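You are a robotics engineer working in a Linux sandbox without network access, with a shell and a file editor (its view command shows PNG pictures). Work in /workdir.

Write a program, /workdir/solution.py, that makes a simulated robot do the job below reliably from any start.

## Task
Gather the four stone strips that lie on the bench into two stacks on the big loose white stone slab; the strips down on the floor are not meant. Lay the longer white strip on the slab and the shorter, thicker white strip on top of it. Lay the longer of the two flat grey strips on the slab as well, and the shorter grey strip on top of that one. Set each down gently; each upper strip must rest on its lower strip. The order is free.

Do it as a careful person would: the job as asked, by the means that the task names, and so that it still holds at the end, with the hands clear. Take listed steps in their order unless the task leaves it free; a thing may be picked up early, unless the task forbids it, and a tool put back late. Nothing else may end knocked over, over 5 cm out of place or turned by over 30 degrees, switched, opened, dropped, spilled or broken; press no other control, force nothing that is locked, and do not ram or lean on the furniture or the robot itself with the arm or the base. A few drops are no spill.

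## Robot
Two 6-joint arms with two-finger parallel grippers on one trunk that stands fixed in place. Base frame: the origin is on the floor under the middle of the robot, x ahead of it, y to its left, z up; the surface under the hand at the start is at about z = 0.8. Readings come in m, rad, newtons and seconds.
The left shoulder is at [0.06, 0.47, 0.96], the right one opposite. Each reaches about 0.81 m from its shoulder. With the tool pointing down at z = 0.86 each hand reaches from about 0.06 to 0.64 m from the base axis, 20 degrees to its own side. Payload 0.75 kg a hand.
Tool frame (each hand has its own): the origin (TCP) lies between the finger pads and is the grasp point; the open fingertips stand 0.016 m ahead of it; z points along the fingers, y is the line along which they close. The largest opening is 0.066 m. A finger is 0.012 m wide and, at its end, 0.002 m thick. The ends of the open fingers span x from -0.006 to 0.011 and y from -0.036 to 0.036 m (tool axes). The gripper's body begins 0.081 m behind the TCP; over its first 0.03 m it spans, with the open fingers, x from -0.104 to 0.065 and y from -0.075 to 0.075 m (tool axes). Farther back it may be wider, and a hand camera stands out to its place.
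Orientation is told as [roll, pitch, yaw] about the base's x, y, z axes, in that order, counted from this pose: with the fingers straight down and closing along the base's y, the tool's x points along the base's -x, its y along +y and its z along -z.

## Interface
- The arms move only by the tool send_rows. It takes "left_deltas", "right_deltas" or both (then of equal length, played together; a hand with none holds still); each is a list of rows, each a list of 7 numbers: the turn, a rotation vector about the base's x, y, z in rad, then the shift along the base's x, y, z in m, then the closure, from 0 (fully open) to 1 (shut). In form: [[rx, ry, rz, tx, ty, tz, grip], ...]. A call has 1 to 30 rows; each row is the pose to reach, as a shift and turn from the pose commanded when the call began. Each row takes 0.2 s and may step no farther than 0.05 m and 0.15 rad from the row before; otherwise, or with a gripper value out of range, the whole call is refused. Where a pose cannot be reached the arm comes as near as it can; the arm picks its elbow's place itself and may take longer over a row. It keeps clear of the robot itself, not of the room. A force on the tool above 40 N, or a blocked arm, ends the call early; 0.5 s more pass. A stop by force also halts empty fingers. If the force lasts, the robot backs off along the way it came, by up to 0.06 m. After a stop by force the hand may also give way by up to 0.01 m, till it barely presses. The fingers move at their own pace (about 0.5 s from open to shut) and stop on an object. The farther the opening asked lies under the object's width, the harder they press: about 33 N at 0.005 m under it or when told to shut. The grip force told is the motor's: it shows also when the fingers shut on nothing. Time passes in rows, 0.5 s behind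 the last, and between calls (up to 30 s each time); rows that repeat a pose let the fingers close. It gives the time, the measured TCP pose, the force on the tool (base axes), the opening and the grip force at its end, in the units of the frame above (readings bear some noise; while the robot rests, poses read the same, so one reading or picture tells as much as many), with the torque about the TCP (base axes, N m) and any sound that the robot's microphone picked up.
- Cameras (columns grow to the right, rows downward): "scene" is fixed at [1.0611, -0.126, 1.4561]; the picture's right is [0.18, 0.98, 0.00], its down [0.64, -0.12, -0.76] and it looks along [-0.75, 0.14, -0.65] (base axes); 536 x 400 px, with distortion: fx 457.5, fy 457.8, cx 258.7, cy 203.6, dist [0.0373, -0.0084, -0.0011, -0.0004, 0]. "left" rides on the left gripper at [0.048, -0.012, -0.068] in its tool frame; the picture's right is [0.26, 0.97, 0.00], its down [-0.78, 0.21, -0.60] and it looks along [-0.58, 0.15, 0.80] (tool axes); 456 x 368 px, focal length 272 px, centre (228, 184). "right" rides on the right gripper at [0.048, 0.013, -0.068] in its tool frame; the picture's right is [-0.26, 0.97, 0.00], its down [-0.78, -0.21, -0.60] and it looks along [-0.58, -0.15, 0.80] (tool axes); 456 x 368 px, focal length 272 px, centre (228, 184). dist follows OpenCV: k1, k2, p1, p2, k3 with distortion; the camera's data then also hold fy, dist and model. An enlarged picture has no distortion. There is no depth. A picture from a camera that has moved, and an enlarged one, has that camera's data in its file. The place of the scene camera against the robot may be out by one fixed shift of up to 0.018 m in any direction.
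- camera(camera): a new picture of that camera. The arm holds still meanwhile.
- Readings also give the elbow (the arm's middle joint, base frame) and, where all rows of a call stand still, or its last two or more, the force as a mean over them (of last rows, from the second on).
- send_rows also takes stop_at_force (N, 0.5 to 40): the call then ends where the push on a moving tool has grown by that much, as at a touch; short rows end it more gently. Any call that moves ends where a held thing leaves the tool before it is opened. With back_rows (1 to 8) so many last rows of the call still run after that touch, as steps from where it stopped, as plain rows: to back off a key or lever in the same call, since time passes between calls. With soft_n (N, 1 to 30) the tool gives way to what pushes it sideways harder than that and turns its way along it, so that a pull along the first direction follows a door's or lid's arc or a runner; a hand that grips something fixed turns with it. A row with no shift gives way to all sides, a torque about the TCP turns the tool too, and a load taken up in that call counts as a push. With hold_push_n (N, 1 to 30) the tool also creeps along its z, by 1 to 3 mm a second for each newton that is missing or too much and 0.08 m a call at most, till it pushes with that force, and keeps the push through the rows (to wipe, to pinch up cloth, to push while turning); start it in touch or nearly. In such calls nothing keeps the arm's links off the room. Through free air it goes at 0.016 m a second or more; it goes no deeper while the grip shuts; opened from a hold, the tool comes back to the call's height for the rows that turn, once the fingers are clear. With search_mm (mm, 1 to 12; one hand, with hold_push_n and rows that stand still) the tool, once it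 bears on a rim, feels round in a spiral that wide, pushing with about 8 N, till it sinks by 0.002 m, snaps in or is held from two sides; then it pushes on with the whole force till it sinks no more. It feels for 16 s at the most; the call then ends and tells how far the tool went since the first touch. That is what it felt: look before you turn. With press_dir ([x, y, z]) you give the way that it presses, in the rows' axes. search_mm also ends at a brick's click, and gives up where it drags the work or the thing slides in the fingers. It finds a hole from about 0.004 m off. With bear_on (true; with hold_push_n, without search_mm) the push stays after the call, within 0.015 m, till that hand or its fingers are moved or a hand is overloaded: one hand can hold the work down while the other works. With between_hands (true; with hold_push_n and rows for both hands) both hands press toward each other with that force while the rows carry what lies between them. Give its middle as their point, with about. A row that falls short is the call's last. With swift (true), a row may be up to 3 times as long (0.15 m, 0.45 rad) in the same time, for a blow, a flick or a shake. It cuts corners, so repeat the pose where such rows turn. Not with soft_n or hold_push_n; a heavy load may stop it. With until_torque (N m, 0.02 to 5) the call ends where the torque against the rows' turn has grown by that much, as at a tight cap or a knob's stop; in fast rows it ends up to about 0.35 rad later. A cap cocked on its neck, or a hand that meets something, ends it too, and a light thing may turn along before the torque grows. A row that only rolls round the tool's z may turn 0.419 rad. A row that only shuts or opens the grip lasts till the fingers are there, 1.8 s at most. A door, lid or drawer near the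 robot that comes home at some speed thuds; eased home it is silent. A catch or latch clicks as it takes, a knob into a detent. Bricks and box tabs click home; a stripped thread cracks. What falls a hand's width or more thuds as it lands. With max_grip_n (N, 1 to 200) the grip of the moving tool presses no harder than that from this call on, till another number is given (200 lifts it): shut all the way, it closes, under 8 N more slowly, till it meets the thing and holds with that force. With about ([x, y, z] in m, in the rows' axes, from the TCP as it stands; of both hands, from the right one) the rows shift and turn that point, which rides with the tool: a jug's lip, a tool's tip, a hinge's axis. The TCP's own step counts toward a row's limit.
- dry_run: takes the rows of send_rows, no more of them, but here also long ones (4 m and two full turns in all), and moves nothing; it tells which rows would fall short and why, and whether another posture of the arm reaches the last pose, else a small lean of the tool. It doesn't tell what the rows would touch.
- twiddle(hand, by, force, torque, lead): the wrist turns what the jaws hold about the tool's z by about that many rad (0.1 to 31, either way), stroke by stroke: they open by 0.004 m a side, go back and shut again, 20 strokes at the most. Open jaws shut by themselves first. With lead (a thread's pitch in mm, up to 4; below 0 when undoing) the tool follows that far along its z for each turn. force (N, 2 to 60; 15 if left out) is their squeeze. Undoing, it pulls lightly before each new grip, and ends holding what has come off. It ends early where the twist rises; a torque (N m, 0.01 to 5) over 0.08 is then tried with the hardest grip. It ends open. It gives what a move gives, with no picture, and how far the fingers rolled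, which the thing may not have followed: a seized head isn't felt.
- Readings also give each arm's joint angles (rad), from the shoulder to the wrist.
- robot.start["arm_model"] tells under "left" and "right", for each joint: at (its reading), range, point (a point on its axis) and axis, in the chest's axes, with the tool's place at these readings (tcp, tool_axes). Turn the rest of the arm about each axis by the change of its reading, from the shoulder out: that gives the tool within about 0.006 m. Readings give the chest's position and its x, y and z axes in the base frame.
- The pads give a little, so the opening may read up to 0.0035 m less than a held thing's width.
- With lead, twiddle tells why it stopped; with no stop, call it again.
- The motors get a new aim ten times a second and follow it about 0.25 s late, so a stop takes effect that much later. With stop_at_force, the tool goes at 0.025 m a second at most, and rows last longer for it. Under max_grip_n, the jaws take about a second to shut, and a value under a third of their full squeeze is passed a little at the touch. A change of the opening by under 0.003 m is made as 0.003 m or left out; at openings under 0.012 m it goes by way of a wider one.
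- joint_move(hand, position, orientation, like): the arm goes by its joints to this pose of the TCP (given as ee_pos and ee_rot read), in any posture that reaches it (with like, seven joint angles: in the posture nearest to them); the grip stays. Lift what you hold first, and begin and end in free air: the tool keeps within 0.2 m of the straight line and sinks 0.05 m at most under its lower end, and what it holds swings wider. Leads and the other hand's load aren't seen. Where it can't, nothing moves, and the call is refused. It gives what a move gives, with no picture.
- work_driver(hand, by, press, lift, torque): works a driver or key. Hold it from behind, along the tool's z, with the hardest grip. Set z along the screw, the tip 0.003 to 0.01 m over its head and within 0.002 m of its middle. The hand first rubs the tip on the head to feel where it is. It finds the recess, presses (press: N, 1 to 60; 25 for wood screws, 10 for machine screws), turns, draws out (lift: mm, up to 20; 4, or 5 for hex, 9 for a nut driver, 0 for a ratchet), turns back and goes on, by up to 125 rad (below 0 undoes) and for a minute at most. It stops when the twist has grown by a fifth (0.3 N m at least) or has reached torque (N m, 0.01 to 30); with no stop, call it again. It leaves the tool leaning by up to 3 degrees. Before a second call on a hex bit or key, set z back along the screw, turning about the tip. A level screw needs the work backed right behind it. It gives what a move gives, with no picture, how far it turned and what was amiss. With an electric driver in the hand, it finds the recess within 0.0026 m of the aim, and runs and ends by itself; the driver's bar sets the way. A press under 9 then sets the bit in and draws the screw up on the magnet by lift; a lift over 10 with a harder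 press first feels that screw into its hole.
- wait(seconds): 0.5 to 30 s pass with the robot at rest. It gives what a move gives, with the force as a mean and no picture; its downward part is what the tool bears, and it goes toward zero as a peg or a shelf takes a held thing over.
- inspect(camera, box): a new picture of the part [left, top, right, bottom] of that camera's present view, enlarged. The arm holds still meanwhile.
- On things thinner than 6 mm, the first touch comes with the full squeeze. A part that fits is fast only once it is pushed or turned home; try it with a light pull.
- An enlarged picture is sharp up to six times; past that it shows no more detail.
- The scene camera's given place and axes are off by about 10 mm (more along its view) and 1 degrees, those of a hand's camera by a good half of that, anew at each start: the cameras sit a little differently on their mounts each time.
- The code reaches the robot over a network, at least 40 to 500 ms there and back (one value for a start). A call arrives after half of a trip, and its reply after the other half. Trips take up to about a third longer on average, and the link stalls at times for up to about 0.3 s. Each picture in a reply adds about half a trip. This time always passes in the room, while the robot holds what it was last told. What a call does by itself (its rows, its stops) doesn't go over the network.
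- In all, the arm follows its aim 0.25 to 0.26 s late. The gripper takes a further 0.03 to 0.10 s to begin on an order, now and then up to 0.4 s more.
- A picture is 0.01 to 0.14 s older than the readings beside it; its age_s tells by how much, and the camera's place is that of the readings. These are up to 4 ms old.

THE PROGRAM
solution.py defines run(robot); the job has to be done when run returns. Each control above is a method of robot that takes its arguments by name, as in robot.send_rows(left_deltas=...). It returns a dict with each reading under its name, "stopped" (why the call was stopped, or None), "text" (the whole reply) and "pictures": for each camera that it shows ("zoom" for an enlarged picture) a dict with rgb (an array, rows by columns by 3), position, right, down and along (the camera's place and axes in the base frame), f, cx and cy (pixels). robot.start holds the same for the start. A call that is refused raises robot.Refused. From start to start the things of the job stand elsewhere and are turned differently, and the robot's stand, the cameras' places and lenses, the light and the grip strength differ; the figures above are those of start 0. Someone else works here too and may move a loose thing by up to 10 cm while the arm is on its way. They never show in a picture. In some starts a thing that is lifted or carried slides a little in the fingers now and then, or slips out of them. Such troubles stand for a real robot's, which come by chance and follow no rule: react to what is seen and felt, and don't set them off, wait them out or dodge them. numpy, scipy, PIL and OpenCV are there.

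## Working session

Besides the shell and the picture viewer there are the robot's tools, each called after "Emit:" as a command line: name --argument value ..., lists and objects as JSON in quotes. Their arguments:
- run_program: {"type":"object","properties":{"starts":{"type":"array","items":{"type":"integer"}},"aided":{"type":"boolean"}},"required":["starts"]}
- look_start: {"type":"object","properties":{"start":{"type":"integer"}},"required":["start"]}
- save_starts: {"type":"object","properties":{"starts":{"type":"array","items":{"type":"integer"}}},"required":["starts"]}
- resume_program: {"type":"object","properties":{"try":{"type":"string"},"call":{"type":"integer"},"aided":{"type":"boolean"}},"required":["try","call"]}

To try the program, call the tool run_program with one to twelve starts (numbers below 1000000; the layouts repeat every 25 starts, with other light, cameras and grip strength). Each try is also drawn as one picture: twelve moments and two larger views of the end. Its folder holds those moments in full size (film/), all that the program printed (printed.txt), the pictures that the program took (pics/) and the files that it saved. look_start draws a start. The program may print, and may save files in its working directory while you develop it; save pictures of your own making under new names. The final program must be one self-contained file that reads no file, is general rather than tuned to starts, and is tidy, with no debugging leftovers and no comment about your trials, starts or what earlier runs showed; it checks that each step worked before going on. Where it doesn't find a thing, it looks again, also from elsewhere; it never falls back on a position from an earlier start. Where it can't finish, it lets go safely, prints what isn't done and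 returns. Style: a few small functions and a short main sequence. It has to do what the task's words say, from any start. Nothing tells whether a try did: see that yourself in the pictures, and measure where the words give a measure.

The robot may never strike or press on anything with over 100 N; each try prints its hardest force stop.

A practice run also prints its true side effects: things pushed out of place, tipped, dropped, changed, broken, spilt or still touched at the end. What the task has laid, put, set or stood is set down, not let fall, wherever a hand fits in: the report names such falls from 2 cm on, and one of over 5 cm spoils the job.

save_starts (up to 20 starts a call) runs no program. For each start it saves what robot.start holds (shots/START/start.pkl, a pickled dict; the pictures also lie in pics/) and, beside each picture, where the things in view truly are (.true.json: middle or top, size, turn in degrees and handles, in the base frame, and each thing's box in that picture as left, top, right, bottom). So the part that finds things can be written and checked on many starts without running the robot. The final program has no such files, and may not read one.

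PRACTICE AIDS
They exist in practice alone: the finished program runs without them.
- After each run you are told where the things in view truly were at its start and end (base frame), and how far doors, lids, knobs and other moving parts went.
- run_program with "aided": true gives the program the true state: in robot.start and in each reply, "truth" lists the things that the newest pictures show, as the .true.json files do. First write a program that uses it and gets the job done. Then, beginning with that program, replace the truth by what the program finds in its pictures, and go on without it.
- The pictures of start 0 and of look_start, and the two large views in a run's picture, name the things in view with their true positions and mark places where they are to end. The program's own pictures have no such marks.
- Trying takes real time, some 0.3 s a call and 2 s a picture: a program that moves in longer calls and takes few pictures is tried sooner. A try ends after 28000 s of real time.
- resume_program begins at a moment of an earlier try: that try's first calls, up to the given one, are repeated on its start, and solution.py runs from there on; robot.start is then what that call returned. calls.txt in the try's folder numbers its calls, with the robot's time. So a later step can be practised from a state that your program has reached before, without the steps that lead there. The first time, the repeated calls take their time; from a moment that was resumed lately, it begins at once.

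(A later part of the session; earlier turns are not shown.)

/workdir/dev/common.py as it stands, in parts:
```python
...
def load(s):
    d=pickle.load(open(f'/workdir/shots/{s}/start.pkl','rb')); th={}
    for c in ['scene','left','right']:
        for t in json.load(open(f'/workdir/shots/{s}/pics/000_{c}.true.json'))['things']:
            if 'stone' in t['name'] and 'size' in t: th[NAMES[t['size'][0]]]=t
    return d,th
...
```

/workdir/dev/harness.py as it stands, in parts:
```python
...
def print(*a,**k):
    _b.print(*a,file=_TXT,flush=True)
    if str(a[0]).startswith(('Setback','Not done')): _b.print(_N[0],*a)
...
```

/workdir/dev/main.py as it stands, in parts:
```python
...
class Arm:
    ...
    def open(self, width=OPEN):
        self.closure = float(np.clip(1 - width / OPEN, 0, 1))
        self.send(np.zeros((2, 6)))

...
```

```bash
cd /workdir; ls runs; ls runs/020_start158; tail -40 runs/020_start158/log.txt; cat runs/020_start158/printed.txt | tail -20
```

```text
002_start0
003_start0
003_start1
003_start3
004_start0
004_start16
005_start0
005_start16
006_start0
006_start16
006_start2
006_start7
007_start0
007_start16
007_start2
007_start7
008_start1
008_start10
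008_start13
008_start19
008_start5
008_start7
009_start3
009_start4
009_start5
009_start6
009_start7
009_start8
010_start11
010_start12
010_start14
010_start15
010_start17
010_start18
010_start9
011_start25
011_start26
011_start27
011_start28
011_start29
011_start30
012_start27
012_start31
012_start32
012_start33
012_start34
012_start35
012_start36
012_start37
012_start38
012_start39
012_start40
012_start41
017_start110
017_start111
017_start50
017_start51
017_start55
017_start59
017_start63
017_start64
017_start66
017_start69
017_start84
017_start86
018_start29
019_start150
019_start151
019_start152
019_start153
019_start154
019_start155
019_start156
019_start157
019_start158
019_start159
019_start160
019_start161
020_start158
calls.txt
film
film.png
log.pkl
log.txt
pics
printed.txt
solution.py
      slab         [0.4019 0.0509 0.8   ] 7.2 truth [0.421, 0.04, 0.807] 7.0 tilt 0
      long white   [0.4028 0.1134 0.815 ] -150.3 truth [0.422, 0.104, 0.825] -152.0 tilt 0
      short white  [0.4404 0.2162 0.8   ] 3.9 truth [0.458, 0.211, 0.813] 4.0 tilt 90
  8 left overview.go                  tip [0.3147 0.2059 0.9138] yaw 3.9 err [ 4.  3. -2.] [-4.2  4.6 -1.2] F [-8.6 11.2 -1.4] w 0.066 
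   fit#13 overview.locate ['short white'] [0.4542 0.214  0.8   ] yaw 6.7 score 0.44/1.00 tilt [ 0.4 -0.1] 0.2s
 12 left hover.go                     tip [0.4526 0.215  0.8514] yaw 6.4 err [ 3.  5. -5.] [-1.5  1.  -3.6] F [-15.8  10.1  -0.9] w 0.0499 
   fit#14 hover.locate ['short white'] [0.4475 0.2072 0.8   ] yaw 6.7 score 0.27/0.59 tilt [0.3 0.5] 0.1s
 15 left hover.go                     tip [0.445  0.2067 0.8512] yaw 6.4 err [ 2. 12. -4.] [-2.5 -0.5 -3.8] F [ 17.4 -11.3  -4. ] w 0.0499 
   fit#15 hover.locate ['short white'] [0.4471 0.2067 0.8   ] yaw 6.8 score 0.28/0.64 tilt [1.  0.7] 0.1s
 18 left feel_down                    tip [0.4473 0.2073 0.8404] yaw 7.2 err [-2. -7.  7.] [ 0.3  0.6 -1.5] F [-5.3  2.8  3.5] w 0.0499 
 19 left feel_down                    tip [0.4506 0.2055 0.8318] yaw 6.8 err [ -9. -15.   0.] [ 3.5 -1.2  1.4] F [ 2.4 -2.8  5.8] w 0.0499 
 20 left feel_down                    tip [0.4463 0.2076 0.8197] yaw 6.8 err [-5.  5. -0.] [-0.7  0.9 -2. ] F [ 1.3 -1.2  5.6] w 0.0499 
 21 left feel_down                    tip [0.4445 0.2091 0.8082] yaw 6.8 err [ 8.  8. -1.] [-2.6  2.4 -3.6] F [-3.3  3.1  4.4] w 0.0499 
 22 left feel_down                    tip [0.4482 0.2063 0.8036] yaw 6.8 err [-1. -5.  1.] [ 1.1 -0.4 -1.3] F [-9.3  7.5  3.5] w 0.0499 
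 23 left feel_down                    tip [0.4472 0.2066 0.7996] yaw 6.8 err [-2. -3.  1.] [ 0.1 -0.1 -1. ] F [ 8.4 -5.6 11.7] w 0.0501 
 24 left feel_down                    tip [0.4473 0.2065 0.7996] yaw 6.9 err [-1. -5.  3.] [ 0.2 -0.2  3. ] F [-3.3  1.3 14.8] w 0.0504 
 25 left feel_down                    tip [0.4475 0.2063 0.7995] yaw 7.2 err [ 0. -2.  5.] [ 0.2 -0.2  2.9] F [ 2.4 -1.1 21.3] w 0.0506 
-0.000414799937916821
width 0.0297
 29 left rise                         tip [0.4456 0.2047 0.8575] yaw 6.5 err [12. 17. -2.] [-0.9  0.3 -2.3] F [-0.3  0.3 -9.5] w 0.0497 
 31 left tap.go                       tip [0.4483 0.214  0.8568] yaw 7.1 err [1. 5. 9.] [2.5 0.3 0.8] F [ 17.7 -12.4  -2.4] w 0.0 
 32 left tap.feel_down                tip [0.4457 0.2163 0.8482] yaw 6.6 err [-3. -2. -0.] [-0.1  2.6  1.4] F [ 3.9 -1.6  5.6] w 0.0 
 33 left tap.feel_down                tip [0.4458 0.2125 0.8387] yaw 6.5 err [-5. -4. -2.] [ 0.  -1.2 -0.6] F [ 2.1 -0.5  5.3] w 0.0 
 34 left tap.feel_down                tip [0.4437 0.2138 0.8314] yaw 6.5 err [-2. -0. -1.] [-2.1  0.1 -2.2] F [ 3.5 -2.4  7.1] w 0.0 
 35 left tap.feel_down                tip [0.4435 0.2154 0.826 ] yaw 6.5 err [11.  4. -2.] [-2.3  1.7 -2.4] F [-10.6   9.    3.5] w 0.0 
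 36 left tap.feel_down                tip [0.4471 0.2123 0.8258] yaw 6.6 err [ -4. -10.  -0.] [ 1.3 -1.4  2.8] F [-10.9   7.5   6.6] w 0.0 
 37 left tap.feel_down                tip [0.4482 0.2114 0.8255] yaw 6.6 err [-6. -6. -0.] [ 1.1 -0.9  2.8] F [ 7.4 -5.4 18.5] w 0.0 
tap -0.00035594040677322525
1 [0.448  0.2115 0.8256] [ 12.2 -13.1  16.3]
2 [0.4477 0.2139 0.8257] [ 13.1 -17.3  16.4]
      TRUTH short white [0.457, 0.217, 0.813] 1.0 tilt 90 [0.8, 0.826]
3 [0.4468 0.2215 0.8259] [ 10.  -15.8  18.8]
      TRUTH short white [0.457, 0.22, 0.813] 2.0 tilt 91 [0.8, 0.826]
4 [0.4469 0.227  0.8257] [  7.7 -16.2  21.2]
      TRUTH short white [0.457, 0.228, 0.819] 2.0 tilt 119 [0.8, 0.837]
5 [0.4476 0.2407 0.8256] [ 1.9 -3.8 28.5]
6 [0.4412 0.2606 0.8009] [ 6.  -3.5  3.8]
 45 left rise                         tip [0.4434 0.2593 0.862 ] yaw 6.5 err [-0.  3. -1.] [ 2.9 -1.8  1.1] F [ -2.1   0.1 -10.5] w 0.0 
 47 left withdraw.rise                tip [0.4474 0.2574 0.9274] yaw 6.5 err [-2.  2. -0.] [ 3.8 -1.9  3.1] F [-1.3 -0.4 -9.4] w 0.02 
 49 left withdraw.go                  tip [0.2334 0.2991 1.0398] yaw 0.0 err [-10. -12.  -0.] [ 3.4 -0.9  9.8] F [10.3 -8.   5. ] w 0.066 
```

```bash
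cd /workdir; sed -n 330,560p dev/main.py
```

```text
        rotation, shift, axes, points = np.eye(3), np.zeros(3), [], []
        for j, angle in zip(JOINTS, joints):
            axis, point = np.array(self.model["axis"][j]), np.array(self.model["point"][j])
            axes.append(rotation @ axis)
            points.append(rotation @ point + shift)
            swing = Rot.from_rotvec(axis * (angle - self.model["at"][j])).as_matrix()
            rotation, shift = rotation @ swing, rotation @ (point - swing @ point) + shift
        return np.c_[axes, np.cross(axes, rotation @ self.model["tcp"] + shift - points)].T

    def joint_change(self, joints, way):
        jacobian = self.jacobian(joints)
        return np.linalg.solve(jacobian.T @ jacobian + 1e-5 * np.eye(6), jacobian.T @ way)

    def way_to(self, tip, rotation):
        return np.r_[(rotation * self.attitude.inv()).as_rotvec(), tip - rotation.apply(FINGERS_DOWN @ TIP) - self.read("ee_pos")]

    def send(self, rows, **options):
        try:
            self.reply = self.robot.send_rows(**{f"{self.side}_deltas": np.insert(rows, 6, self.closure, 1).tolist()}, **options)
        except self.robot.Refused as refusal:
            raise Setback(f"a move of the {self.side} arm was refused: {refusal}") from None
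        if self.reply["stopped"]:
            self.play = np.zeros(6)
        if self.grip and self.read("grip_width") < SIZE[self.grip.name][1] - 0.007:
            name, self.grip = self.grip.name, None
            raise Setback(f"the {name} strip slipped out of the fingers")
        return not self.reply["stopped"]

    def move(self, tip, rotation, step=0.025):
        """Goes straight to a pose, each row leading by the play that the joints take up; false if it is stopped."""
        way, joints = self.way_to(tip, rotation), self.read("joint angles")[JOINTS]
        count = min(int(max(np.linalg.norm(way[3:]) / step, np.linalg.norm(way[:3]) / 0.09)) + 1, 27)
        first_lead, rows = self.jacobian(joints) @ (PLAY * self.play), []
        for share in np.r_[0, np.linspace(0, 1, count + 1)]:
            change = self.joint_change(joints, way)
            self.play = np.clip(self.play + np.sign(change) * (np.abs(change) > 0.002), -1, 1)
            lead = self.jacobian(joints) @ (PLAY * self.play)
            spin = Rot.from_rotvec(lead[:3]) * Rot.from_rotvec(share * way[:3]) * Rot.from_rotvec(-first_lead[:3])
            rows.append([*spin.as_rotvec(), *(share * way[3:] + lead[3:] - first_lead[3:])])
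            joints = joints + change / count * (share > 0)
        if not self.send(rows):
            return False
        shortfall = self.joint_change(self.read("joint angles")[JOINTS], self.way_to(tip, rotation))
        self.play = np.clip(self.play + shortfall / PLAY, -1, 1)
        return True

    def go(self, tip, rotation, step=0.025, within=0.02):
        """Moves through free air, and again while the fingertips are farther off than asked."""
        for _ in range(3):
            if not self.move(tip, rotation, step):
                raise Setback(f"the {self.side} arm was stopped on its way")
            if np.linalg.norm(self.tip - tip) < within:
                return
        if np.linalg.norm(self.tip - tip) > 0.04:
            raise Setback(f"the {self.side} arm doesn't reach far enough")

    def feel_down(self, tip, rotation):
        """Lowers the hand step by step until it no longer follows, and eases off; returns how far above tip that is."""
        lag, friction = 0.0, 0.0
        while self.tip[2] > tip[2] - 0.025:
            height = self.tip[2]
            step = np.clip((height - tip[2]) / 2.5, 0.003, 0.01)
            aim, turned = (self.tip, self.attitude) if lag > 0.001 else (tip, rotation)
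            if not self.move(np.append(aim[:2], height - step), turned, 0.002):
                break
            sunk, push = height - self.tip[2], self.read("contact_force")[2]
            if sunk > 0.75 * step:
                lag, friction = 0.0, min(push, 15)
                continue
            lag += step - sunk
            if push > max(12, friction + 5) or (lag > 0.008 and sunk < 0.001):
                self.send([[0, 0, 0, 0, 0, min(lag + 0.002, 0.012)]] * 2)
                break
        return self.tip[2] - tip[2]

    def tap(self, tip, rotation):
        """Shuts the empty fingers and feels down with them; returns how far above tip they meet something."""
        self.open(0.0)
        self.go(tip + CLEARANCE * UP, rotation, within=0.005)
        return self.feel_down(tip, rotation)

    def open(self, width=OPEN):
        self.closure = float(np.clip(1 - width / OPEN, 0, 1))
        self.send(np.zeros((2, 6)))

    def rise(self):
        self.move(self.tip + self.attitude.apply(0.06 * UP), self.attitude, 0.012)

    def let_go(self):
        self.grip = None
        self.open(self.read("grip_width") + 0.02)

    def withdraw(self):
        """Sets down whatever the hand still holds, and takes the hand clear of the bench and of the camera's view."""
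        if self.grip:
            self.feel_down(np.append(self.tip[:2], BENCH), self.attitude)
        if self.closure == 1:
            self.let_go()
        if self.tip[2] < BENCH + 0.1:
            self.rise()
        if self.closure > 0:
            self.open()
        rest = np.array([0.23, 0.3 * self.outward, 1.03])
        if np.linalg.norm(self.tip - rest) > 0.04:
            self.go(rest, attitude(0.0), within=0.04)

    def hulls(self):
        """Convex parts that cover the arm and what it holds."""
        link = box([-0.045] * 3, [0.045] * 3)
        wrist, elbow = self.from_tool(-0.2 * UP), self.read("elbow")
        fingers = np.r_[box((-0.01, -0.04, 0), (0.015, 0.04, 0.016)), box((-0.03, -0.06, -0.08), (0.03, 0.06, -0.08))]
        body = box((-0.11, -0.085, -0.18), (0.075, 0.085, -0.07))
        hulls = [self.from_tool(fingers), self.from_tool(body), np.r_[wrist + link, elbow + link], np.r_[elbow + link, self.shoulder + link]]
        if self.grip:
            hulls.append(self.tip + (self.attitude * attitude(0.0, -self.grip.lean)).apply(envelope(self.grip.name, (0.025, 0.012, 0.012))))
        return hulls

    def picture(self):
        self.reply = self.robot.wait(seconds=0.5)
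        return self.robot.camera(camera=self.side)["pictures"][self.side]

    def look(self, slack=(0.005, 0.06, 0.06), tilt=(0.0, 0.0)):
        view = View(self.picture(), self.tip, slack, tilt, self.attitude.apply(self.mount))
        for hull in self.from_tool(finger_outlines(self.read("grip_width"), 2.5)):
            view.hide(hull)
        return view

    def find_mount(self):
        """Finds how far the hand's camera sits off its given place, from where it sees the dark fingers."""
        view, fingers = View(self.picture()), self.from_tool(finger_outlines(self.read("grip_width")))
        a, b = fingers[:, :-1], fingers[:, 1:]
        out = np.cross(b - a, a - view.eye)
        out *= (np.sign((out * (a - fingers.mean(1, keepdims=True))).sum(-1)) / np.linalg.norm(out, axis=-1))[..., None]

        def rate(shifts):
            points = np.linspace(a, b, 12)[1:-1] + np.multiply.outer((-gap, gap), out)[:, None]
            colour = view.sample(np.tile(np.eye(3), (len(shifts), 1, 1)), -shifts, points)
            rise = (colour[:, 1, ..., 0] - colour[:, 0, ..., 0]) * (colour[:, 0, ..., 3] + colour[:, 1, ..., 3] > 1.999)
            return np.tanh(rise).mean((1, 2, 3))

        shifts = scatter(8000, [-0.017] * 3, [0.017] * 3)
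        for gap in (0.0015, 0.0005):
            shifts, _ = climb(rate, shifts, lambda x, step: 1.5 * gap * step)
        self.mount = self.attitude.inv().apply(shifts[0])


# The job

class Job:
    """What is known of the bench, and the steps that change it."""

    def __init__(self, robot):
        self.robot = robot
        self.arms = [Arm(robot, "left"), Arm(robot, "right")]
        self.arm_for = {}
        self.views, self.brightness = [], None
        self.places = {}  # where the scene camera saw each thing last
        self.offset = np.zeros(3)  # where the hands find things, less where the scene camera sees them
        self.lifted = set()
        self.laid = {}  # where a hand set each strip down
        self.first_seen = {}  # where the scene camera saw it right afterwards
        self.checked = set()  # the upper strips that were felt to rest on their lower ones
        self.tries, self.misses, self.alarms = Counter(), Counter(), Counter()

    def felt(self, name):
        """A thing's place as the hands would find it."""
        foot, yaw = self.places[name]
        if name not in self.first_seen:
            return Place(foot + self.offset, yaw)
        laid, then = self.laid[name], self.first_seen[name]
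        return Place(foot + (laid.foot - then.foot) * (1, 1, 0), laid.yaw + nearest_way(yaw - then.yaw, 0))

    def top(self, name):
        return self.places[name].foot[2] + SIZE[name][2]

    def done(self, name):
        if name == SLAB:
            return SLAB in self.places
        if name in UPPERS:
            return name in self.checked
        return name in self.laid and {name, SLAB} <= self.places.keys() and inset(self.places[name].foot, SLAB, self.places[SLAB]) > 0.03

    def note_laid(self, name, place):
        self.laid[name] = place
        if name in UPPERS:
            self.places[name] = atop(RESTS_ON[name], self.places[RESTS_ON[name]])
        else:
            self.places[name] = Place(place.foot - self.offset, place.yaw)

    def forget(self, name):
        for record in (self.places, self.laid, self.first_seen):
            record.pop(name, None)

    def hide(self, views, names):
        for view, name in product(views, names):
            foot, yaw = self.places[name]
            view.hide(envelope(name, 0.008) @ turn(yaw).T + foot)

    def assign_arm(self, lower):
        """Gives both strips of a stack to the nearer arm."""
        pair = [name for name, below in RESTS_ON.items() if lower in (name, below)]
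        middle = np.mean([self.places[name].foot for name in pair if name in self.places], 0)
        self.arm_for.update(dict.fromkeys(pair, min(self.arms, key=lambda arm: np.linalg.norm(arm.shoulder - middle))))

    def scene_view(self, zone):
        pixels = View(self.robot.start["pictures"]["scene"]).project(box((NEAR - 0.03, zone[0], BENCH), (FAR, zone[1], BENCH)))
        size = self.robot.start["pictures"]["scene"]["rgb"].shape[1::-1]
        frame = np.clip([pixels.min(0), pixels.max(0)], 0, size).astype(int).ravel().tolist()
        view = View(self.robot.inspect(camera="scene", box=frame)["pictures"]["zoom"])
        view.zone = zone
        for arm in self.arms:
            for hull in arm.hulls():
                view.hide(hull - self.offset)
        return view

    def find(self, views, name, expected=None):
        """Notes a clear sighting of a thing, or else a faint one where it is expected; a strip is then hidden."""
        def best(seeds, level, gaps):
            sightings = ((locate(view, name, level, seeds(view), gaps, name == SLAB), view) for view in views)
            return max(sightings, key=lambda pair: pair[0].score)

        seen, view = best(lambda view: anywhere(view.zone), BENCH, (0.015, 0.007, 0.003)[name != SLAB:])
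        if seen.score < CLEAR:
            if not expected:
                return False
            seen, view = best(lambda view: around(expected, 0.03, 0.03, 0.1), expected.foot[2], (0.007, 0.003))
            if seen.score < FAINT:
                return False
        self.places[name] = Place(view.at_level(seen.place.foot, BENCH), seen.place.yaw)
        if name != SLAB:
            raised = view.at_level(seen.place.foot, self.top(SLAB))
```

```bash
cd /workdir; cat dev/harness.py; cat dev/resume.py; cat dev/inject_drop.py; cat dev/ed.py; cat dev/lg.sh; diff <(cat dev/main.py dev/harness.py) solution.py
```

```text
# ---- practice harness (not part of the final program)
import pickle as _pickle, time as _time, traceback as _tb, sys as _sys
np.set_printoptions(suppress=True, linewidth=220, precision=4)
import builtins as _b
_TXT=open('log.txt','w')
def print(*a,**k):
    _b.print(*a,file=_TXT,flush=True)
    if str(a[0]).startswith(('Setback','Not done')): _b.print(_N[0],*a)
_LOG=[]; _FITS=[]; _TRUTH={}; _OTHER={}; _N=[0]
_NAMES={.297:'long white',.239:'short white',.301:'long grey',.201:'short grey',.315:'slab'}
def _note(r):
    for t in r.get('truth',[]) or []:
        if 'stone' in t['name'] and t.get('size') and t['size'][0] in _NAMES:
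            n=_NAMES[t['size'][0]]; o=_TRUTH.get(n); _TRUTH[n]=t
            if o and (np.abs(np.subtract(o['centre'],t['centre'])).max()>.0025 or abs(o['yaw']-t['yaw'])>1.5 or abs(o['tilt']-t['tilt'])>1.5):
                print('      TRUTH',n,t['centre'],t['yaw'],'tilt',t['tilt'],t['foot_top_z'])
class _Robot:
    def __init__(s,r): s._r=r; s.start=r.start; s.Refused=r.Refused; _note(r.start)
    def __getattr__(s,name):
        def f(**kw):
            r=getattr(s._r,name)(**kw); _N[0]+=1; _note(r)
            _LOG.append((name,_where(),kw,r)); return r
        return f
def _where():
    f=_sys._getframe(); out=[]
    while f:
        n=f.f_code.co_name
        if not n.startswith(('_','<')) and n not in('f','run','send','lay','clear_hands','advance','find_strips') and f.f_globals is globals(): out.append(n)
        f=f.f_back
    return '.'.join(out[::-1])
_vinit=View.__init__
def _init(s,picture,*a,**k): _vinit(s,picture,*a,**k); s.rgb=picture['rgb']; s.call=_N[0]
View.__init__=_init
_locate=locate
def locate(view,name,level,seeds,gaps,*a,**k):
    t=_time.process_time(); r=_locate(view,name,level,seeds,gaps,*a,**k); parts=[name]
    st={k_:v for k_,v in view.__dict__.items() if k_!='image'}; st['mask']=np.packbits(view.image[...,3]>0)
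    _FITS.append(dict(where=_where(),view=st,parts=parts,level=level,seeds=(seeds.min(0),seeds.max(0),len(seeds)),gaps=gaps,a=[tuple(x) if isinstance(x,tuple) else x for x in a],k={i:(tuple(x) if isinstance(x,tuple) else x) for i,x in k.items()},place=tuple(r.place),score=r.score,share=r.share,tilt=r.tilt,hull=r.hull,truth=dict(_TRUTH)))
    if 'survey' not in _where() or 'closer' in _where():
        print(f'   fit#{len(_FITS)-1} {_where()} {parts} {r.place.foot} yaw {np.degrees(r.place.yaw):.1f} score {r.score:.2f}/{r.share:.2f} tilt {np.degrees(r.tilt).round(1)} {_time.process_time()-t:.1f}s')
    return r
_move=Arm.move
def _mv(s,tip,rot,*a,**k):
    w=_where(); r=_move(s,tip,rot,*a,**k); e=-s.way_to(tip,rot)*1e3
    print(f'{_N[0]:3d} {s.side} {w:28s} tip {s.tip} yaw {np.degrees(s.read("ee_rot")[2]):.1f} err {e[:3].round(0)} {((s.tip-tip)*1e3).round(1)} F {s.read("contact_force")} w {s.read("grip_width")} {"" if r else s.reply["stopped"]}'); return r
Arm.move=_mv
_survey=Job.survey
def _sv(s):
    n=len(_FITS); _survey(s); best={}
    for f in _FITS[n:]: best.setdefault('+'.join(f['parts'])+('@' if 'search' in f['where'] else ''),[]).append(round(float(f['score']),2))
    print(_N[0],'SURVEY',best,'checked',s.checked)
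    for n,p in s.places.items():
        t=_TRUTH.get(n); print(f'      {n:12s} {p.foot} {np.degrees(p.yaw):.1f}',(f"truth {t['centre']} {t['yaw']} tilt {t['tilt']}" if t else ''))
Job.survey=_sv
_un=Job.change
def _u(s,n):
    r=_un(s,n); print('   CHANGE',n,round(float(r),2),'call',_N[0]); return r
Job.change=_u
_pick=Job.pick
def _pk(s,arm,name):
    print('=== PICK',name); r=_pick(s,arm,name); print('    grip',arm.grip,'offset',s.offset,'mount',arm.mount); return r
Job.pick=_pk
_run=run
def run(robot):
    try: _run(_Robot(robot))
    except Exception: _tb.print_exc(file=_sys.stdout)
    finally: _pickle.dump((_LOG,_FITS),open('log.pkl','wb'))
_send=Arm.send
def _sd(s,rows,**k):
    a=s.tip; r=_send(s,rows,**k)
    if k: print(_N[0],'SEND',k,'moved',(s.tip-a)*1e3,'F',s.read('contact_force'),s.reply['stopped'])
    return r
Arm.send=_sd

# ---- practice only: begins from a moment of an earlier try
import json as _json
_run2=run
def run(robot):
    class R:
        Refused=robot.Refused
        def __getattr__(s,n): return getattr(robot,n)
    r=R(); r.start=dict(robot.start); r.start.update(robot.camera(camera='scene')); r.start.setdefault('arm_model',_json.loads('{"left": {"at": [0.89186, 0.22096, 0.0, 1.40063, 0.0, 1.53222, 0.88959], "range": [[-3.05433, 3.05433], [-1.81514, 1.22173], [0.0, 0.0], [0.03491, 3.10669], [-3.05433, 3.05433], [-1.8326, 2.19911], [-3.05433, 3.05433]], "point": [[0.06, 0.47, -0.048], [0.06, 0.47, 0.0], [0.06, 0.47, 0.0], [0.1378, 0.3736, 0.2796], [0.2632, 0.2181, 0.2695], [0.3259, 0.1404, 0.2644], [0.3251, 0.1414, 0.1596]], "axis": [[0.0, 0.0, -1.0], [0.7783, 0.6279, 0.0], [0.0, 0.0, 0.0], [0.7783, 0.6279, 0.0], [-0.6271, 0.7773, 0.0509], [0.7783, 0.6279, 0.0001], [0.0077, -0.0096, 0.9999]], "slides": [false, false, false, false, false, false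, false], "tcp": [0.3245, 0.1423, 0.0646], "tool_axes": [[-1.0, 0.0015, 0.0069], [0.0015, 1.0, 0.0096], [-0.0069, 0.0096, -0.9999]]}, "right": {"at": [0.89029, 0.21328, 0.0, 1.32156, 0.00105, 1.61513, 0.8882], "range": [[-3.05433, 3.05433], [-1.81514, 1.22173], [0.0, 0.0], [0.03491, 3.10669], [-3.05433, 3.05433], [-1.8326, 2.19911], [-3.05433, 3.05433]], "point": [[0.06, -0.47, -0.0481], [0.06, -0.47, 0.0], [0.06, -0.47, 0.0], [0.1366, -0.3754, 0.2806], [0.2623, -0.22, 0.2878], [0.3252, -0.1424, 0.2914], [0.3246, -0.143, 0.1866]], "axis": [[0.0, 0.0, 1.0], [-0.7773, 0.6292, 0.0], [0.0, 0.0, 0.0], [-0.7773, 0.6292, 0.0], [0.6288, 0.7768, 0.0359], [-0.7773, 0.6291, 0.001], [-0.0061, -0.006, -1.0]], "slides": [false, false, false, false, false, false, false], "tcp": [0.3241, -0.1436, 0.0916], "tool_axes": [[-1.0, -0.0014, 0.0053], [-0.0014, 1.0, -0.006], [-0.0053, -0.006, -1.0]]}}')); r.start.setdefault('chest position',[0,0,.96])
    _run2(r)

# ---- practice only: lets each strip go once on its way, to try the recovery
_carry=Job.carry; _DROPPED=set(); _RNG=[None]
def _cy(s,arm,start,end):
    name=arm.grip.name
    if _RNG[0] is None: _RNG[0]=np.random.default_rng(int(abs(s.robot.start['pictures']['scene']['position'][0])*1e6)+SALT)
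    if name in _DROPPED or name not in WHICH: return _carry(s,arm,start,end)
    _DROPPED.add(name); count=int(max(np.linalg.norm(end.foot-start.foot)/.05,abs(end.yaw-start.yaw)/.25))+1
    at=_RNG[0].integers(max(1,int(FROM*count)),count+1); k=[0]; go=arm.go
    def g(*a,**kw):
        go(*a,**kw)
        if k[0]==at:
            print(f'Setback: TEST DROP of {name} at step {at} of {count}')
            arm.grip=None; arm.open(SIZE[name][1]+.012); arm.open(0.0); raise Setback(f'the {name} strip slipped out of the fingers')
        k[0]+=1
    arm.go=g
    try: _carry(s,arm,start,end)
    finally: del arm.go
Job.carry=_cy
class Ed:
    def __init__(s,p='/workdir/dev/main.py'): s.p=p; s.s=open(p).read()
    def __call__(s,a,b):
        assert s.s.count(a)==1,(s.s.count(a),a); s.s=s.s.replace(a,b)
    def save(s): compile(s.s,'m','exec'); open(s.p,'w').write(s.s)
#!/bin/bash
# lg.sh RUN FROMCALL TOCALL : log lines between two calls
awk -v a=$2 -v b=$3 '{ if (match($0,/^ *[0-9]+ /)) n=$1+0; if (n>=a && n<=b) print }' /workdir/runs/$1/log.txt | sed -E 's/ +/ /g; s/np.float64//g' | cut -c1-${4:-170}
913a914,938
> def _run(robot):
>     J=Job(robot); J.clear_hands(); J.search=lambda n:None; J.survey(); arm=J.arms[0]; name='short white'
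>     J.arm_for={name:arm}; J.offset=np.array([.022,-.003,0])
>     J.places[name]=Place(np.array([.436,.214,.8]),.07)
>     _,seen=J.overview(arm,name,J.felt(name)); lean=0.
>     J.change=lambda n:0
>     place=J.hover(arm,name,seen,lean); print(arm.feel_down(*J.hand_pose(name,place,lean,0.)))
>     arm.open(0.); w=float(arm.read('grip_width')); print('width',w)
>     arm.let_go(); centre=arm.tip; rot=arm.attitude; arm.rise()
>     away=heading(place.yaw+np.pi/2)
>     tip=np.append(centre[:2],.8+.026)+(w/2-.005)*away
>     print('tap',arm.tap(tip,rot))
>     for k in range(1,7):
>         arm.send(np.outer([.5,1],np.r_[0,0,0,.008*away+(0,0,-.008 if k==1 else -.003)])); print(k,arm.tip,arm.read("contact_force"))
>     arm.rise(); arm.withdraw(); J.scene_view(ZONES[0])
> 
> # ---- practice only: begins from a moment of an earlier try
> import json as _json
> _run2=run
> def run(robot):
>     class R:
>         Refused=robot.Refused
>         def __getattr__(s,n): return getattr(robot,n)
>     r=R(); r.start=dict(robot.start); r.start.update(robot.camera(camera='scene')); r.start.setdefault('arm_model',_json.loads('{"left": {"at": [0.89186, 0.22096, 0.0, 1.40063, 0.0, 1.53222, 0.88959], "range": [[-3.05433, 3.05433], [-1.81514, 1.22173], [0.0, 0.0], [0.03491, 3.10669], [-3.05433, 3.05433], [-1.8326, 2.19911], [-3.05433, 3.05433]], "point": [[0.06, 0.47, -0.048], [0.06, 0.47, 0.0], [0.06, 0.47, 0.0], [0.1378, 0.3736, 0.2796], [0.2632, 0.2181, 0.2695], [0.3259, 0.1404, 0.2644], [0.3251, 0.1414, 0.1596]], "axis": [[0.0, 0.0, -1.0], [0.7783, 0.6279, 0.0], [0.0, 0.0, 0.0], [0.7783, 0.6279, 0.0], [-0.6271, 0.7773, 0.0509], [0.7783, 0.6279, 0.0001], [0.0077, -0.0096, 0.9999]], "slides": [false, false, false, false, false, false, false], "tcp": [0.3245, 0.1423, 0.0646], "tool_axes":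 [[-1.0, 0.0015, 0.0069], [0.0015, 1.0, 0.0096], [-0.0069, 0.0096, -0.9999]]}, "right": {"at": [0.89029, 0.21328, 0.0, 1.32156, 0.00105, 1.61513, 0.8882], "range": [[-3.05433, 3.05433], [-1.81514, 1.22173], [0.0, 0.0], [0.03491, 3.10669], [-3.05433, 3.05433], [-1.8326, 2.19911], [-3.05433, 3.05433]], "point": [[0.06, -0.47, -0.0481], [0.06, -0.47, 0.0], [0.06, -0.47, 0.0], [0.1366, -0.3754, 0.2806], [0.2623, -0.22, 0.2878], [0.3252, -0.1424, 0.2914], [0.3246, -0.143, 0.1866]], "axis": [[0.0, 0.0, 1.0], [-0.7773, 0.6292, 0.0], [0.0, 0.0, 0.0], [-0.7773, 0.6292, 0.0], [0.6288, 0.7768, 0.0359], [-0.7773, 0.6291, 0.001], [-0.0061, -0.006, -1.0]], "slides": [false, false, false, false, false, false, false], "tcp": [0.3241, -0.1436, 0.0916], "tool_axes": [[-1.0, -0.0014, 0.0053], [-0.0014, 1.0, -0.006], [-0.0053, -0.006, -1.0]]}}')); r.start.setdefault('chest position',[0,0,.96])
>     _run2(r)
```

View /workdir/runs/020_start158/film.png

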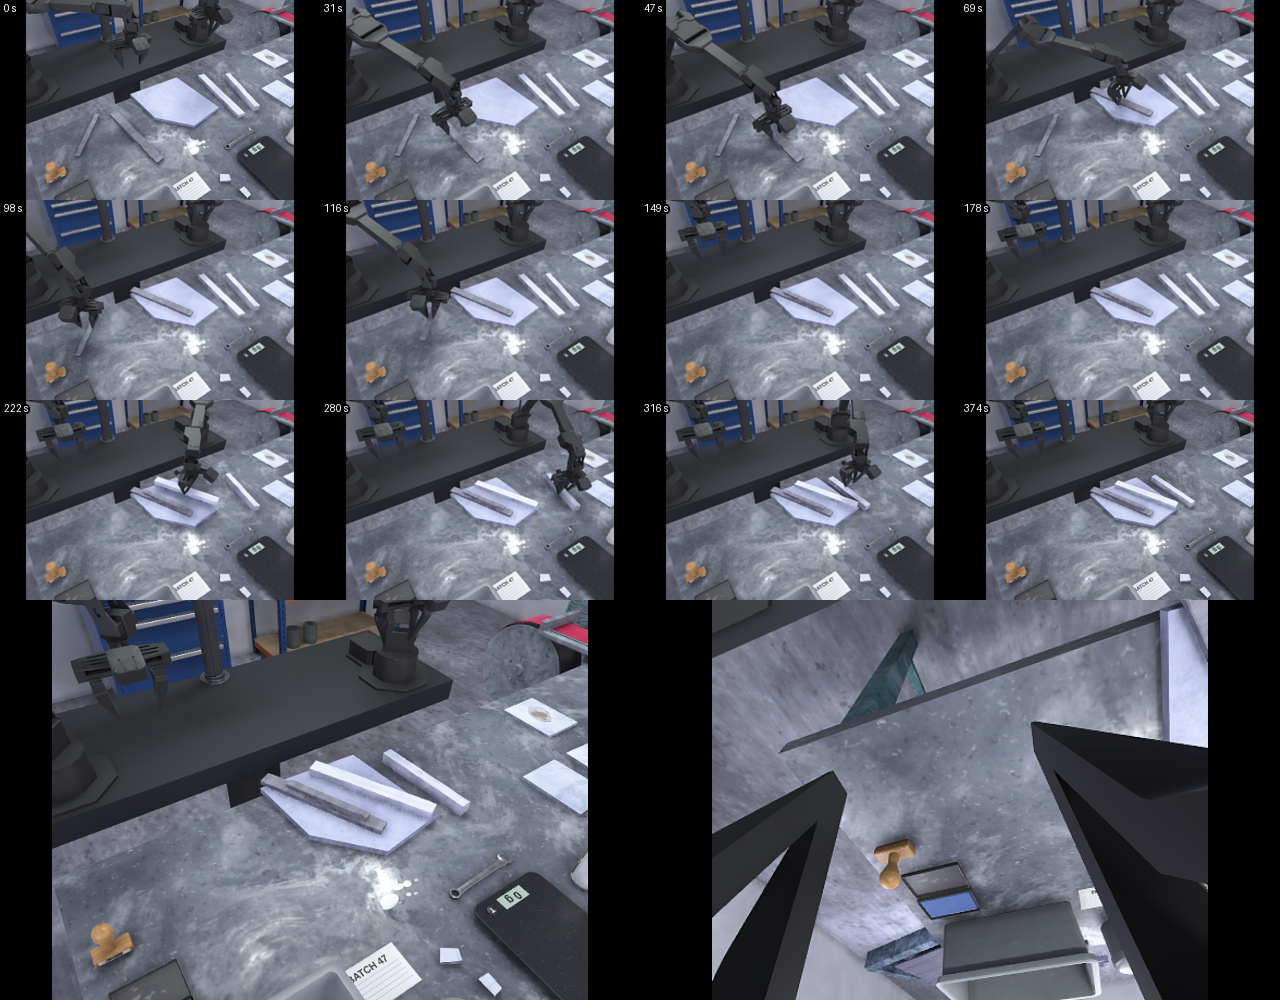

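```bash
cd /workdir; python3 -c "
import pickle
L,F=pickle.load(open('runs/020_start158/log.pkl','rb'))
for i,(n,w,kw,r) in enumerate(L):
    for t in r.get('truth',[]) or []:
        if t.get('size') and t['size'][0]==.239: print(i,n,t['centre'],t['yaw'],t['tilt'],t['foot_top_z'])
" | tail -12; dev/lg.sh 019_start158 150 200 | head -80
```

```text
31 send_rows [0.457, 0.211, 0.813] 3.0 90 [0.8, 0.826]
32 send_rows [0.457, 0.211, 0.813] 3.0 90 [0.8, 0.826]
33 send_rows [0.457, 0.211, 0.813] 3.0 90 [0.8, 0.826]
34 send_rows [0.457, 0.211, 0.813] 3.0 90 [0.8, 0.826]
35 send_rows [0.458, 0.211, 0.813] 3.0 90 [0.8, 0.826]
36 send_rows [0.458, 0.211, 0.813] 3.0 90 [0.8, 0.826]
37 send_rows [0.458, 0.211, 0.813] 3.0 90 [0.8, 0.826]
38 send_rows [0.458, 0.211, 0.813] 3.0 90 [0.8, 0.826]
39 send_rows [0.458, 0.211, 0.813] 3.0 90 [0.8, 0.826]
40 send_rows [0.457, 0.217, 0.813] 1.0 90 [0.8, 0.826]
41 send_rows [0.457, 0.22, 0.813] 2.0 91 [0.8, 0.826]
42 send_rows [0.457, 0.228, 0.819] 2.0 119 [0.8, 0.837]
151 left withdraw.go tip [0.2341 0.2945 1.0464] yaw 0.4 err [-29. -2. 7.] [ 4.1 -5.5 16.4] F [ 8.5 -9.7 5.6] w 0.0658 
154 SURVEY {'slab': [0.39], 'long white': [0.36, 0.08, 0.36], 'short white': [0.46, 0.07, 0.48]} checked {'short grey'}
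 short grey [ 0.3822 -0.0012 0.827 ] 28.3 truth [0.408, -0.005, 0.833] 26.0 tilt 0
 long grey [ 0.3822 -0.0012 0.815 ] 28.3 truth [0.398, -0.013, 0.821] 27.0 tilt 0
 slab [0.4021 0.051 0.8 ] 7.1 truth [0.421, 0.04, 0.807] 7.0 tilt 0
 long white [0.4026 0.1143 0.815 ] 28.9 truth [0.422, 0.104, 0.825] -152.0 tilt 0
 short white [0.5101 0.3525 0.8 ] -13.8 truth [0.531, 0.345, 0.815] -14.0 tilt 0
=== PICK short white
155 left pick.overview.go tip [0.394 0.3879 0.9129] yaw -14.1 err [ 2. 21. -5.] [-3.9 3. -2.1] F [-13.5 2.7 -1.2] w 0.0658 
 fit#56 pick.overview.locate ['short white'] [0.5358 0.353 0.8 ] yaw -11.7 score 0.52/1.00 tilt [ 0.3 -0.5] 0.2s
159 left pick.hover.go tip [0.5329 0.3548 0.849 ] yaw -12.1 err [ 3. 11. -7.] [-2.9 1.8 -6. ] F [-19.9 4.1 -1. ] w 0.0497 
160 left pick.hover.go tip [0.5354 0.3538 0.8528] yaw -11.4 err [4. 8. 5.] [-0.3 0.7 -2.2] F [-4. 1.4 -7.7] w 0.0497 
 fit#57 pick.hover.locate ['short white'] [0.5392 0.3431 0.8 ] yaw -11.7 score 0.32/0.64 tilt [ 0.8 -0.4] 0.1s
 CHANGE short white 0.0 call 163
164 left pick.hover.go tip [0.5389 0.344 0.8539] yaw -11.0 err [-1. 4. 12.] [-0.3 0.9 -1.1] F [-21.1 6.2 -0.8] w 0.0497 
 fit#58 pick.hover.locate ['short white'] [0.5357 0.3435 0.8 ] yaw -11.7 score 0.32/0.61 tilt [ 0.4 -0.4] 0.1s
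 CHANGE short white 0.0 call 167
168 left pick.feel_down tip [0.5354 0.3433 0.8426] yaw -11.6 err [1. 5. 2.] [-0.3 -0.2 -1.4] F [ 5.9 -2.7 4.6] w 0.0497 
169 left pick.feel_down tip [0.5349 0.3436 0.8301] yaw -11.6 err [-1. 5. 2.] [-0.8 0.1 -2.5] F [-1.2 -0.5 4.5] w 0.0497 
170 left pick.feel_down tip [0.5346 0.3446 0.8192] yaw -11.8 err [ 3. 1. -2.] [-1.1 1.1 -0.9] F [ 4.1 -1.3 5.5] w 0.0497 
171 left pick.feel_down tip [0.5364 0.3432 0.811 ] yaw -11.7 err [-1. -5. 0.] [ 0.7 -0.3 -0.5] F [ 3.5 -1.1 5.5] w 0.0497 
172 left pick.feel_down tip [0.5367 0.3432 0.8057] yaw -11.7 err [-0. -2. 0.] [ 1. -0.3 -0.9] F [ 0.9 -0.2 4.4] w 0.0497 
173 left pick.feel_down tip [0.535 0.3435 0.8009] yaw -11.7 err [0. 2. 0.] [-0.7 0. -1.8] F [ 5. -1.6 4.8] w 0.0497 
174 left pick.feel_down tip [0.5352 0.3435 0.8004] yaw -11.7 err [0. 2. 0.] [-0.5 0. 2.5] F [-8. 1.9 8.5] w 0.0497 
175 left pick.feel_down tip [0.5357 0.3436 0.8001] yaw -11.4 err [-0. -2. 5.] [0.4 0.1 2.7] F [-1.9 1.6 15.3] w 0.0497 
 TRUTH short white [0.532, 0.348, 0.815] -15.0 tilt 0 [0.8, 0.83]
 grip Grip(name='short white', lean=(0.0), hang=(0.00019999999999997797)) offset [0.0257 0.0005 0. ] mount [ 0.0056 0.0056 -0.0022]
 TRUTH short white [0.528, 0.345, 0.846] -15.0 tilt 1 [0.829, 0.864]
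178 left carry.go tip [0.5325 0.343 0.8316] yaw -11.8 err [ 3. 23. -2.] [ -3.2 -0.5 -10.6] F [ -0.4 0.1 -14.3] w 0.0258 
 TRUTH short white [0.531, 0.345, 0.859] -14.0 tilt 1 [0.843, 0.874]
179 left carry.go tip [0.5348 0.3423 0.8438] yaw -11.5 err [-1. 3. 3.] [-0.9 -1.2 1.6] F [ 7.8 -2.5 -12. ] w 0.0258 
 TRUTH short white [0.514, 0.307, 0.857] -14.0 tilt 0 [0.841, 0.872]
180 left carry.go tip [0.5187 0.3039 0.8418] yaw -11.4 err [3. 4. 5.] [ 1.4 0.6 -0.4] F [24.1 -8. -8.8] w 0.0258 
 TRUTH short white [0.496, 0.266, 0.881] -15.0 tilt 0 [0.866, 0.896]
181 left carry.go tip [0.5006 0.263 0.8661] yaw -11.7 err [12. -2. 0.] [ 1.8 -0.2 0.9] F [ 2.4 -1. -13. ] w 0.0258 
 TRUTH short white [0.476, 0.223, 0.883] -4.0 tilt 1 [0.867, 0.899]
182 left carry.go tip [0.4803 0.2204 0.8685] yaw -0.8 err [ 9. -12. 2.] [-0.1 -2.7 3.3] F [ 6.1 -2.6 -7.6] w 0.0258 
 TRUTH short white [0.458, 0.211, 0.813] 4.0 tilt 90 [0.8, 0.826]
Setback: the short white strip slipped out of the fingers.
185 left withdraw.rise tip [0.4649 0.1783 0.9353] yaw 10.3 err [4. 6. 3.] [ 1.8 -0.7 -3.9] F [-1. 1.2 -9.2] w 0.02 
187 left withdraw.go tip [0.2312 0.2985 1.0416] yaw 0.3 err [-19. -16. 5.] [ 1.2 -1.5 11.6] F [ 9.9 -8.1 4.6] w 0.066 
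191 left survey.look_closer.overview.go tip [0.2802 0.0158 0.9236] yaw 32.3 err [18. 1. 1.] [-2.8 4.2 -6.4] F [-8.9 20.4 -4.9] w 0.066 
 fit#66 survey.look_closer.overview.locate ['long white'] [0.4159 0.1042 0.815 ] yaw 31.9 score 0.47/1.00 tilt [ 0.9 -0.3] 0.3s
194 left survey.look_closer.withdraw.go tip [0.2298 0.2987 1.0377] yaw 0.1 err [-19. 9. 2.] [-0.2 -1.3 7.7] F [ 8.9 -9.9 4.8] w 0.066 
 fit#67 survey.look_closer.locate ['short white'] [0.4422 0.1935 0.815 ] yaw 11.7 score 0.39/0.94 tilt [1.9 3.1] 0.4s
194 SURVEY {'slab': [0.42], 'long white': [0.38, 0.07, 0.38, 0.47], 'short white': [0.4, 0.07, 0.42, 0.39]} checked {'short grey'}
 short grey [ 0.3822 -0.0012 0.827 ] 28.3 truth [0.408, -0.004, 0.833] 26.0 tilt 0
 long grey [ 0.3822 -0.0012 0.815 ] 28.3 truth [0.398, -0.012, 0.821] 27.0 tilt 0
 slab [0.4019 0.0511 0.8 ] 7.2 truth [0.421, 0.04, 0.807] 7.0 tilt 0
 long white [0.403 0.1132 0.815 ] 29.8 truth [0.422, 0.104, 0.825] -152.0 tilt 0
 short white [0.4293 0.2025 0.815 ] 11.7 truth [0.458, 0.211, 0.813] 4.0 tilt 90
=== PICK short white
195 left pick.overview.go tip [0.3036 0.1676 0.929 ] yaw 11.7 err [11. 15. -1.] [-2. 2.4 -1. ] F [-7.8 12.2 -1.8] w 0.066 
 fit#68 pick.overview.locate ['short white'] [0.4512 0.2109 0.815 ] yaw 7.6 score 0.47/1.00 tilt [0.6 2.3] 0.2s
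199 left pick.hover.go tip [0.4455 0.2105 0.8689] yaw 7.7 err [-3. 11. 1.] [-5.8 -0.3 -1.1] F [-16. 9.4 -2.1] w 0.0499 
200 left pick.hover.go tip [0.4527 0.211 0.8682] yaw 7.7 err [1. 5. 1.] [ 1.5 0.2 -1.8] F [-17.2 9.5 -0.9] w 0.0499 
 fit#69 pick.hover.locate ['short white'] [0.4526 0.2076 0.815 ] yaw 7.0 score 0.29/0.61 tilt [0.6 3.6] 0.1s
 CHANGE short white 0.0 call 203
```

```bash
cd /workdir; python3 -c "
import pickle
L,F=pickle.load(open('runs/020_start158/log.pkl','rb'))
for i in (41,42,43,44,46,len(L)-1):
    n,w,kw,r=L[i]
    print(i,n)
    for t in r.get('truth',[]) or []:
        if 'stone' in t['name']: print('   ',t)
"
```

```text
41 send_rows
    {'name': 'stone strip', 'centre': [0.422, 0.104, 0.825], 'size': [0.297, 0.034, 0.02], 'yaw': -152.0, 'tilt': 0, 'foot_top_z': [0.815, 0.835]}
    {'name': 'white stone slab', 'centre': [0.421, 0.04, 0.807], 'size': [0.315, 0.254, 0.015], 'yaw': 7.0, 'tilt': 0, 'foot_top_z': [0.8, 0.815]}
    {'name': 'stone strip', 'centre': [0.457, 0.22, 0.813], 'size': [0.239, 0.026, 0.03], 'yaw': 2.0, 'tilt': 91, 'foot_top_z': [0.8, 0.826]}
    {'name': 'broken stone strip', 'centre': [0.398, -0.012, 0.821], 'size': [0.301, 0.034, 0.012], 'yaw': 27.0, 'tilt': 0, 'foot_top_z': [0.815, 0.827]}
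    {'name': 'broken stone strip', 'centre': [0.408, -0.004, 0.833], 'size': [0.201, 0.02, 0.012], 'yaw': 26.0, 'tilt': 0, 'foot_top_z': [0.827, 0.839]}
42 send_rows
    {'name': 'stone strip', 'centre': [0.422, 0.104, 0.825], 'size': [0.297, 0.034, 0.02], 'yaw': -152.0, 'tilt': 0, 'foot_top_z': [0.815, 0.835]}
    {'name': 'white stone slab', 'centre': [0.421, 0.04, 0.807], 'size': [0.315, 0.254, 0.015], 'yaw': 7.0, 'tilt': 0, 'foot_top_z': [0.8, 0.815]}
    {'name': 'stone strip', 'centre': [0.457, 0.228, 0.819], 'size': [0.239, 0.026, 0.03], 'yaw': 2.0, 'tilt': 119, 'foot_top_z': [0.8, 0.837]}
    {'name': 'broken stone strip', 'centre': [0.398, -0.012, 0.821], 'size': [0.301, 0.034, 0.012], 'yaw': 27.0, 'tilt': 0, 'foot_top_z': [0.815, 0.827]}
    {'name': 'broken stone strip', 'centre': [0.408, -0.004, 0.833], 'size': [0.201, 0.02, 0.012], 'yaw': 26.0, 'tilt': 0, 'foot_top_z': [0.827, 0.839]}
43 send_rows
44 send_rows
46 send_rows
49 inspect
```

```bash
cd /workdir; grep -n "Setback" runs/019_start150/printed.txt | head; grep -n "force\|stopped" runs/019_start150/log.txt | head -20 | cut -c1-220; cat dev/t21.py | head -40
```

```text
1:32 Setback: the long grey strip slipped out of the fingers.
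2:168 Setback: the left arm was stopped on its way.
3:198 Setback: the left arm was stopped on its way.
4:230 Setback: the left arm was stopped on its way.
5:261 Setback: the left arm was stopped on its way.
6:292 Setback: the left arm was stopped on its way.
7:323 Setback: the left arm was stopped on its way.
8:353 Setback: the left arm was stopped on its way.
9:381 Setback: the left arm was stopped on its way.
10:411 Setback: the left arm was stopped on its way.
184:168 left touch_down.go                tip [0.4414 0.0389 0.8354] yaw 7.0 err [10. 12.  7.] [ -1.5  -0.6 -10.7] F [-1.9  2.8 -3.3] w 0.0338 stopped in row 3 (left hand): the force on the tool passed its limit at 40 N 
185:Setback: the left arm was stopped on its way.
216:198 left carry.go                     tip [0.4395 0.0394 0.8365] yaw 6.7 err [14. 14. 12.] [-0.7  2.4 -8.5] F [-16.9  21.2  -6.1] w 0.0338 stopped in row 3 (left hand): the force on the tool passed its limit at 40 N 
217:Setback: the left arm was stopped on its way.
249:230 left carry.go                     tip [0.4405 0.038  0.8346] yaw 6.3 err [13. 10. 13.] [ -0.5   0.7 -10.4] F [-2.   3.5 -3.4] w 0.0338 stopped in row 3 (left hand): the force on the tool passed its limit at 40 N 
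250:Setback: the left arm was stopped on its way.
281:261 left carry.go                     tip [0.4378 0.0391 0.834 ] yaw 6.3 err [13. 10. -1.] [ -0.7   0.5 -11. ] F [-2.6  2.  -3.4] w 0.0338 stopped in row 3 (left hand): the force on the tool passed its limit at 40 N 
282:Setback: the left arm was stopped on its way.
314:292 left carry.go                     tip [0.4399 0.0373 0.8352] yaw 6.2 err [11. 12.  3.] [ 0.8  1.1 -9.8] F [-1.3  0.6 -1.2] w 0.0338 stopped in row 3 (left hand): the force on the tool passed its limit at 40 N (th
315:Setback: the left arm was stopped on its way.
347:323 left carry.go                     tip [0.4405 0.0392 0.8309] yaw 6.4 err [23. 20.  0.] [ -1.5   2.3 -14.1] F [-13.9  18.8  -5.3] w 0.0338 stopped in row 3 (left hand): the force on the tool passed its limit at 40
348:Setback: the left arm was stopped on its way.
377:353 left carry.go                     tip [0.4345 0.0387 0.8304] yaw 6.4 err [19. 20.  2.] [ -1.4   2.1 -14.6] F [ 0.2  0.  -2.8] w 0.0338 stopped in row 4 (left hand): the force on the tool passed its limit at 40 N 
378:Setback: the left arm was stopped on its way.
406:381 left carry.go                     tip [0.4337 0.0394 0.8335] yaw 5.6 err [17. 16. -4.] [ -0.9   0.  -11.5] F [ 0.4  1.5 -2. ] w 0.0338 stopped in row 3 (left hand): the force on the tool passed its limit at 40 N 
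407:Setback: the left arm was stopped on its way.
436:411 left carry.go                     tip [0.4343 0.0379 0.8327] yaw 5.8 err [14. 15.  2.] [ -0.6   0.3 -12.3] F [-2.   1.3 -2. ] w 0.0338 stopped in row 3 (left hand): the force on the tool passed its limit at 40 N 
437:Setback: the left arm was stopped on its way.
467:442 left carry.go                     tip [0.429  0.0382 0.8326] yaw 5.8 err [15. 14.  3.] [ -0.2   0.5 -12.4] F [-0.7  1.1 -2.8] w 0.0338 stopped in row 3 (left hand): the force on the tool passed its limit at 40 N 
468:Setback: the left arm was stopped on its way.
# free-air force readings against the wrist's distance from the shoulder
import pickle,glob,numpy as np,sys
from main import *
np.set_printoptions(suppress=True,linewidth=220,precision=3)
st=pickle.load(open('../shots/0/start.pkl','rb')); SH={s:np.add(st['chest position'],st['arm_model'][s]['point'][1]) for s in('left','right')}; print(SH)
R=[]
for d in sorted(glob.glob('../runs/0*')):
    if not(9<=int(d[8:11])<=11 or int(d[8:11])>=19): continue
    L,F=pickle.load(open(d+'/log.pkl','rb')); rows=[]
    for n,w,kw,r in L:
        if n!='send_rows' or not w.endswith('go.move'): continue
        s='left' if 'left_deltas' in kw else 'right'
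        Rm=Rot.from_euler('xyz',r[s+'_ee_rot']).as_matrix()@FINGERS_DOWN; wrist=np.array(r[s+'_ee_pos'])-.2*Rm[:,2]
        rows.append((np.linalg.norm(wrist-SH[s]),np.linalg.norm(r[s+'_contact_force']),r[s+'_joint angles'][3],s=='left',r[s+'_grip_width']<.04,bool(r['stopped'])))
    A=np.array(rows); R.append(A)
    print(d[8:],' '.join(f"{'RL'[k]}: dmax {A[A[:,3]==k,0].max():.3f} Fmax {A[A[:,3]==k,1].max():.0f} F*lever {np.percentile((A[:,1]*np.sqrt(np.maximum(.6**2-A[:,0]**2,0))/2)[(A[:,3]==k)&(A[:,0]>.48)],90):.1f}" for k in(0,1) if ((A[:,3]==k)&(A[:,0]>.48)).any()),'stops',int(A[:,5].sum()))
A=np.vstack(R)
for lo in np.arange(.44,.6,.01):
    m=(A[:,0]>=lo)&(A[:,0]<lo+.01)
    if m.any(): print(f'{lo:.2f}',m.sum(),'elbow',np.median(A[m,2]).round(2),np.percentile(A[m,1],(50,90,100)).round(0))
```

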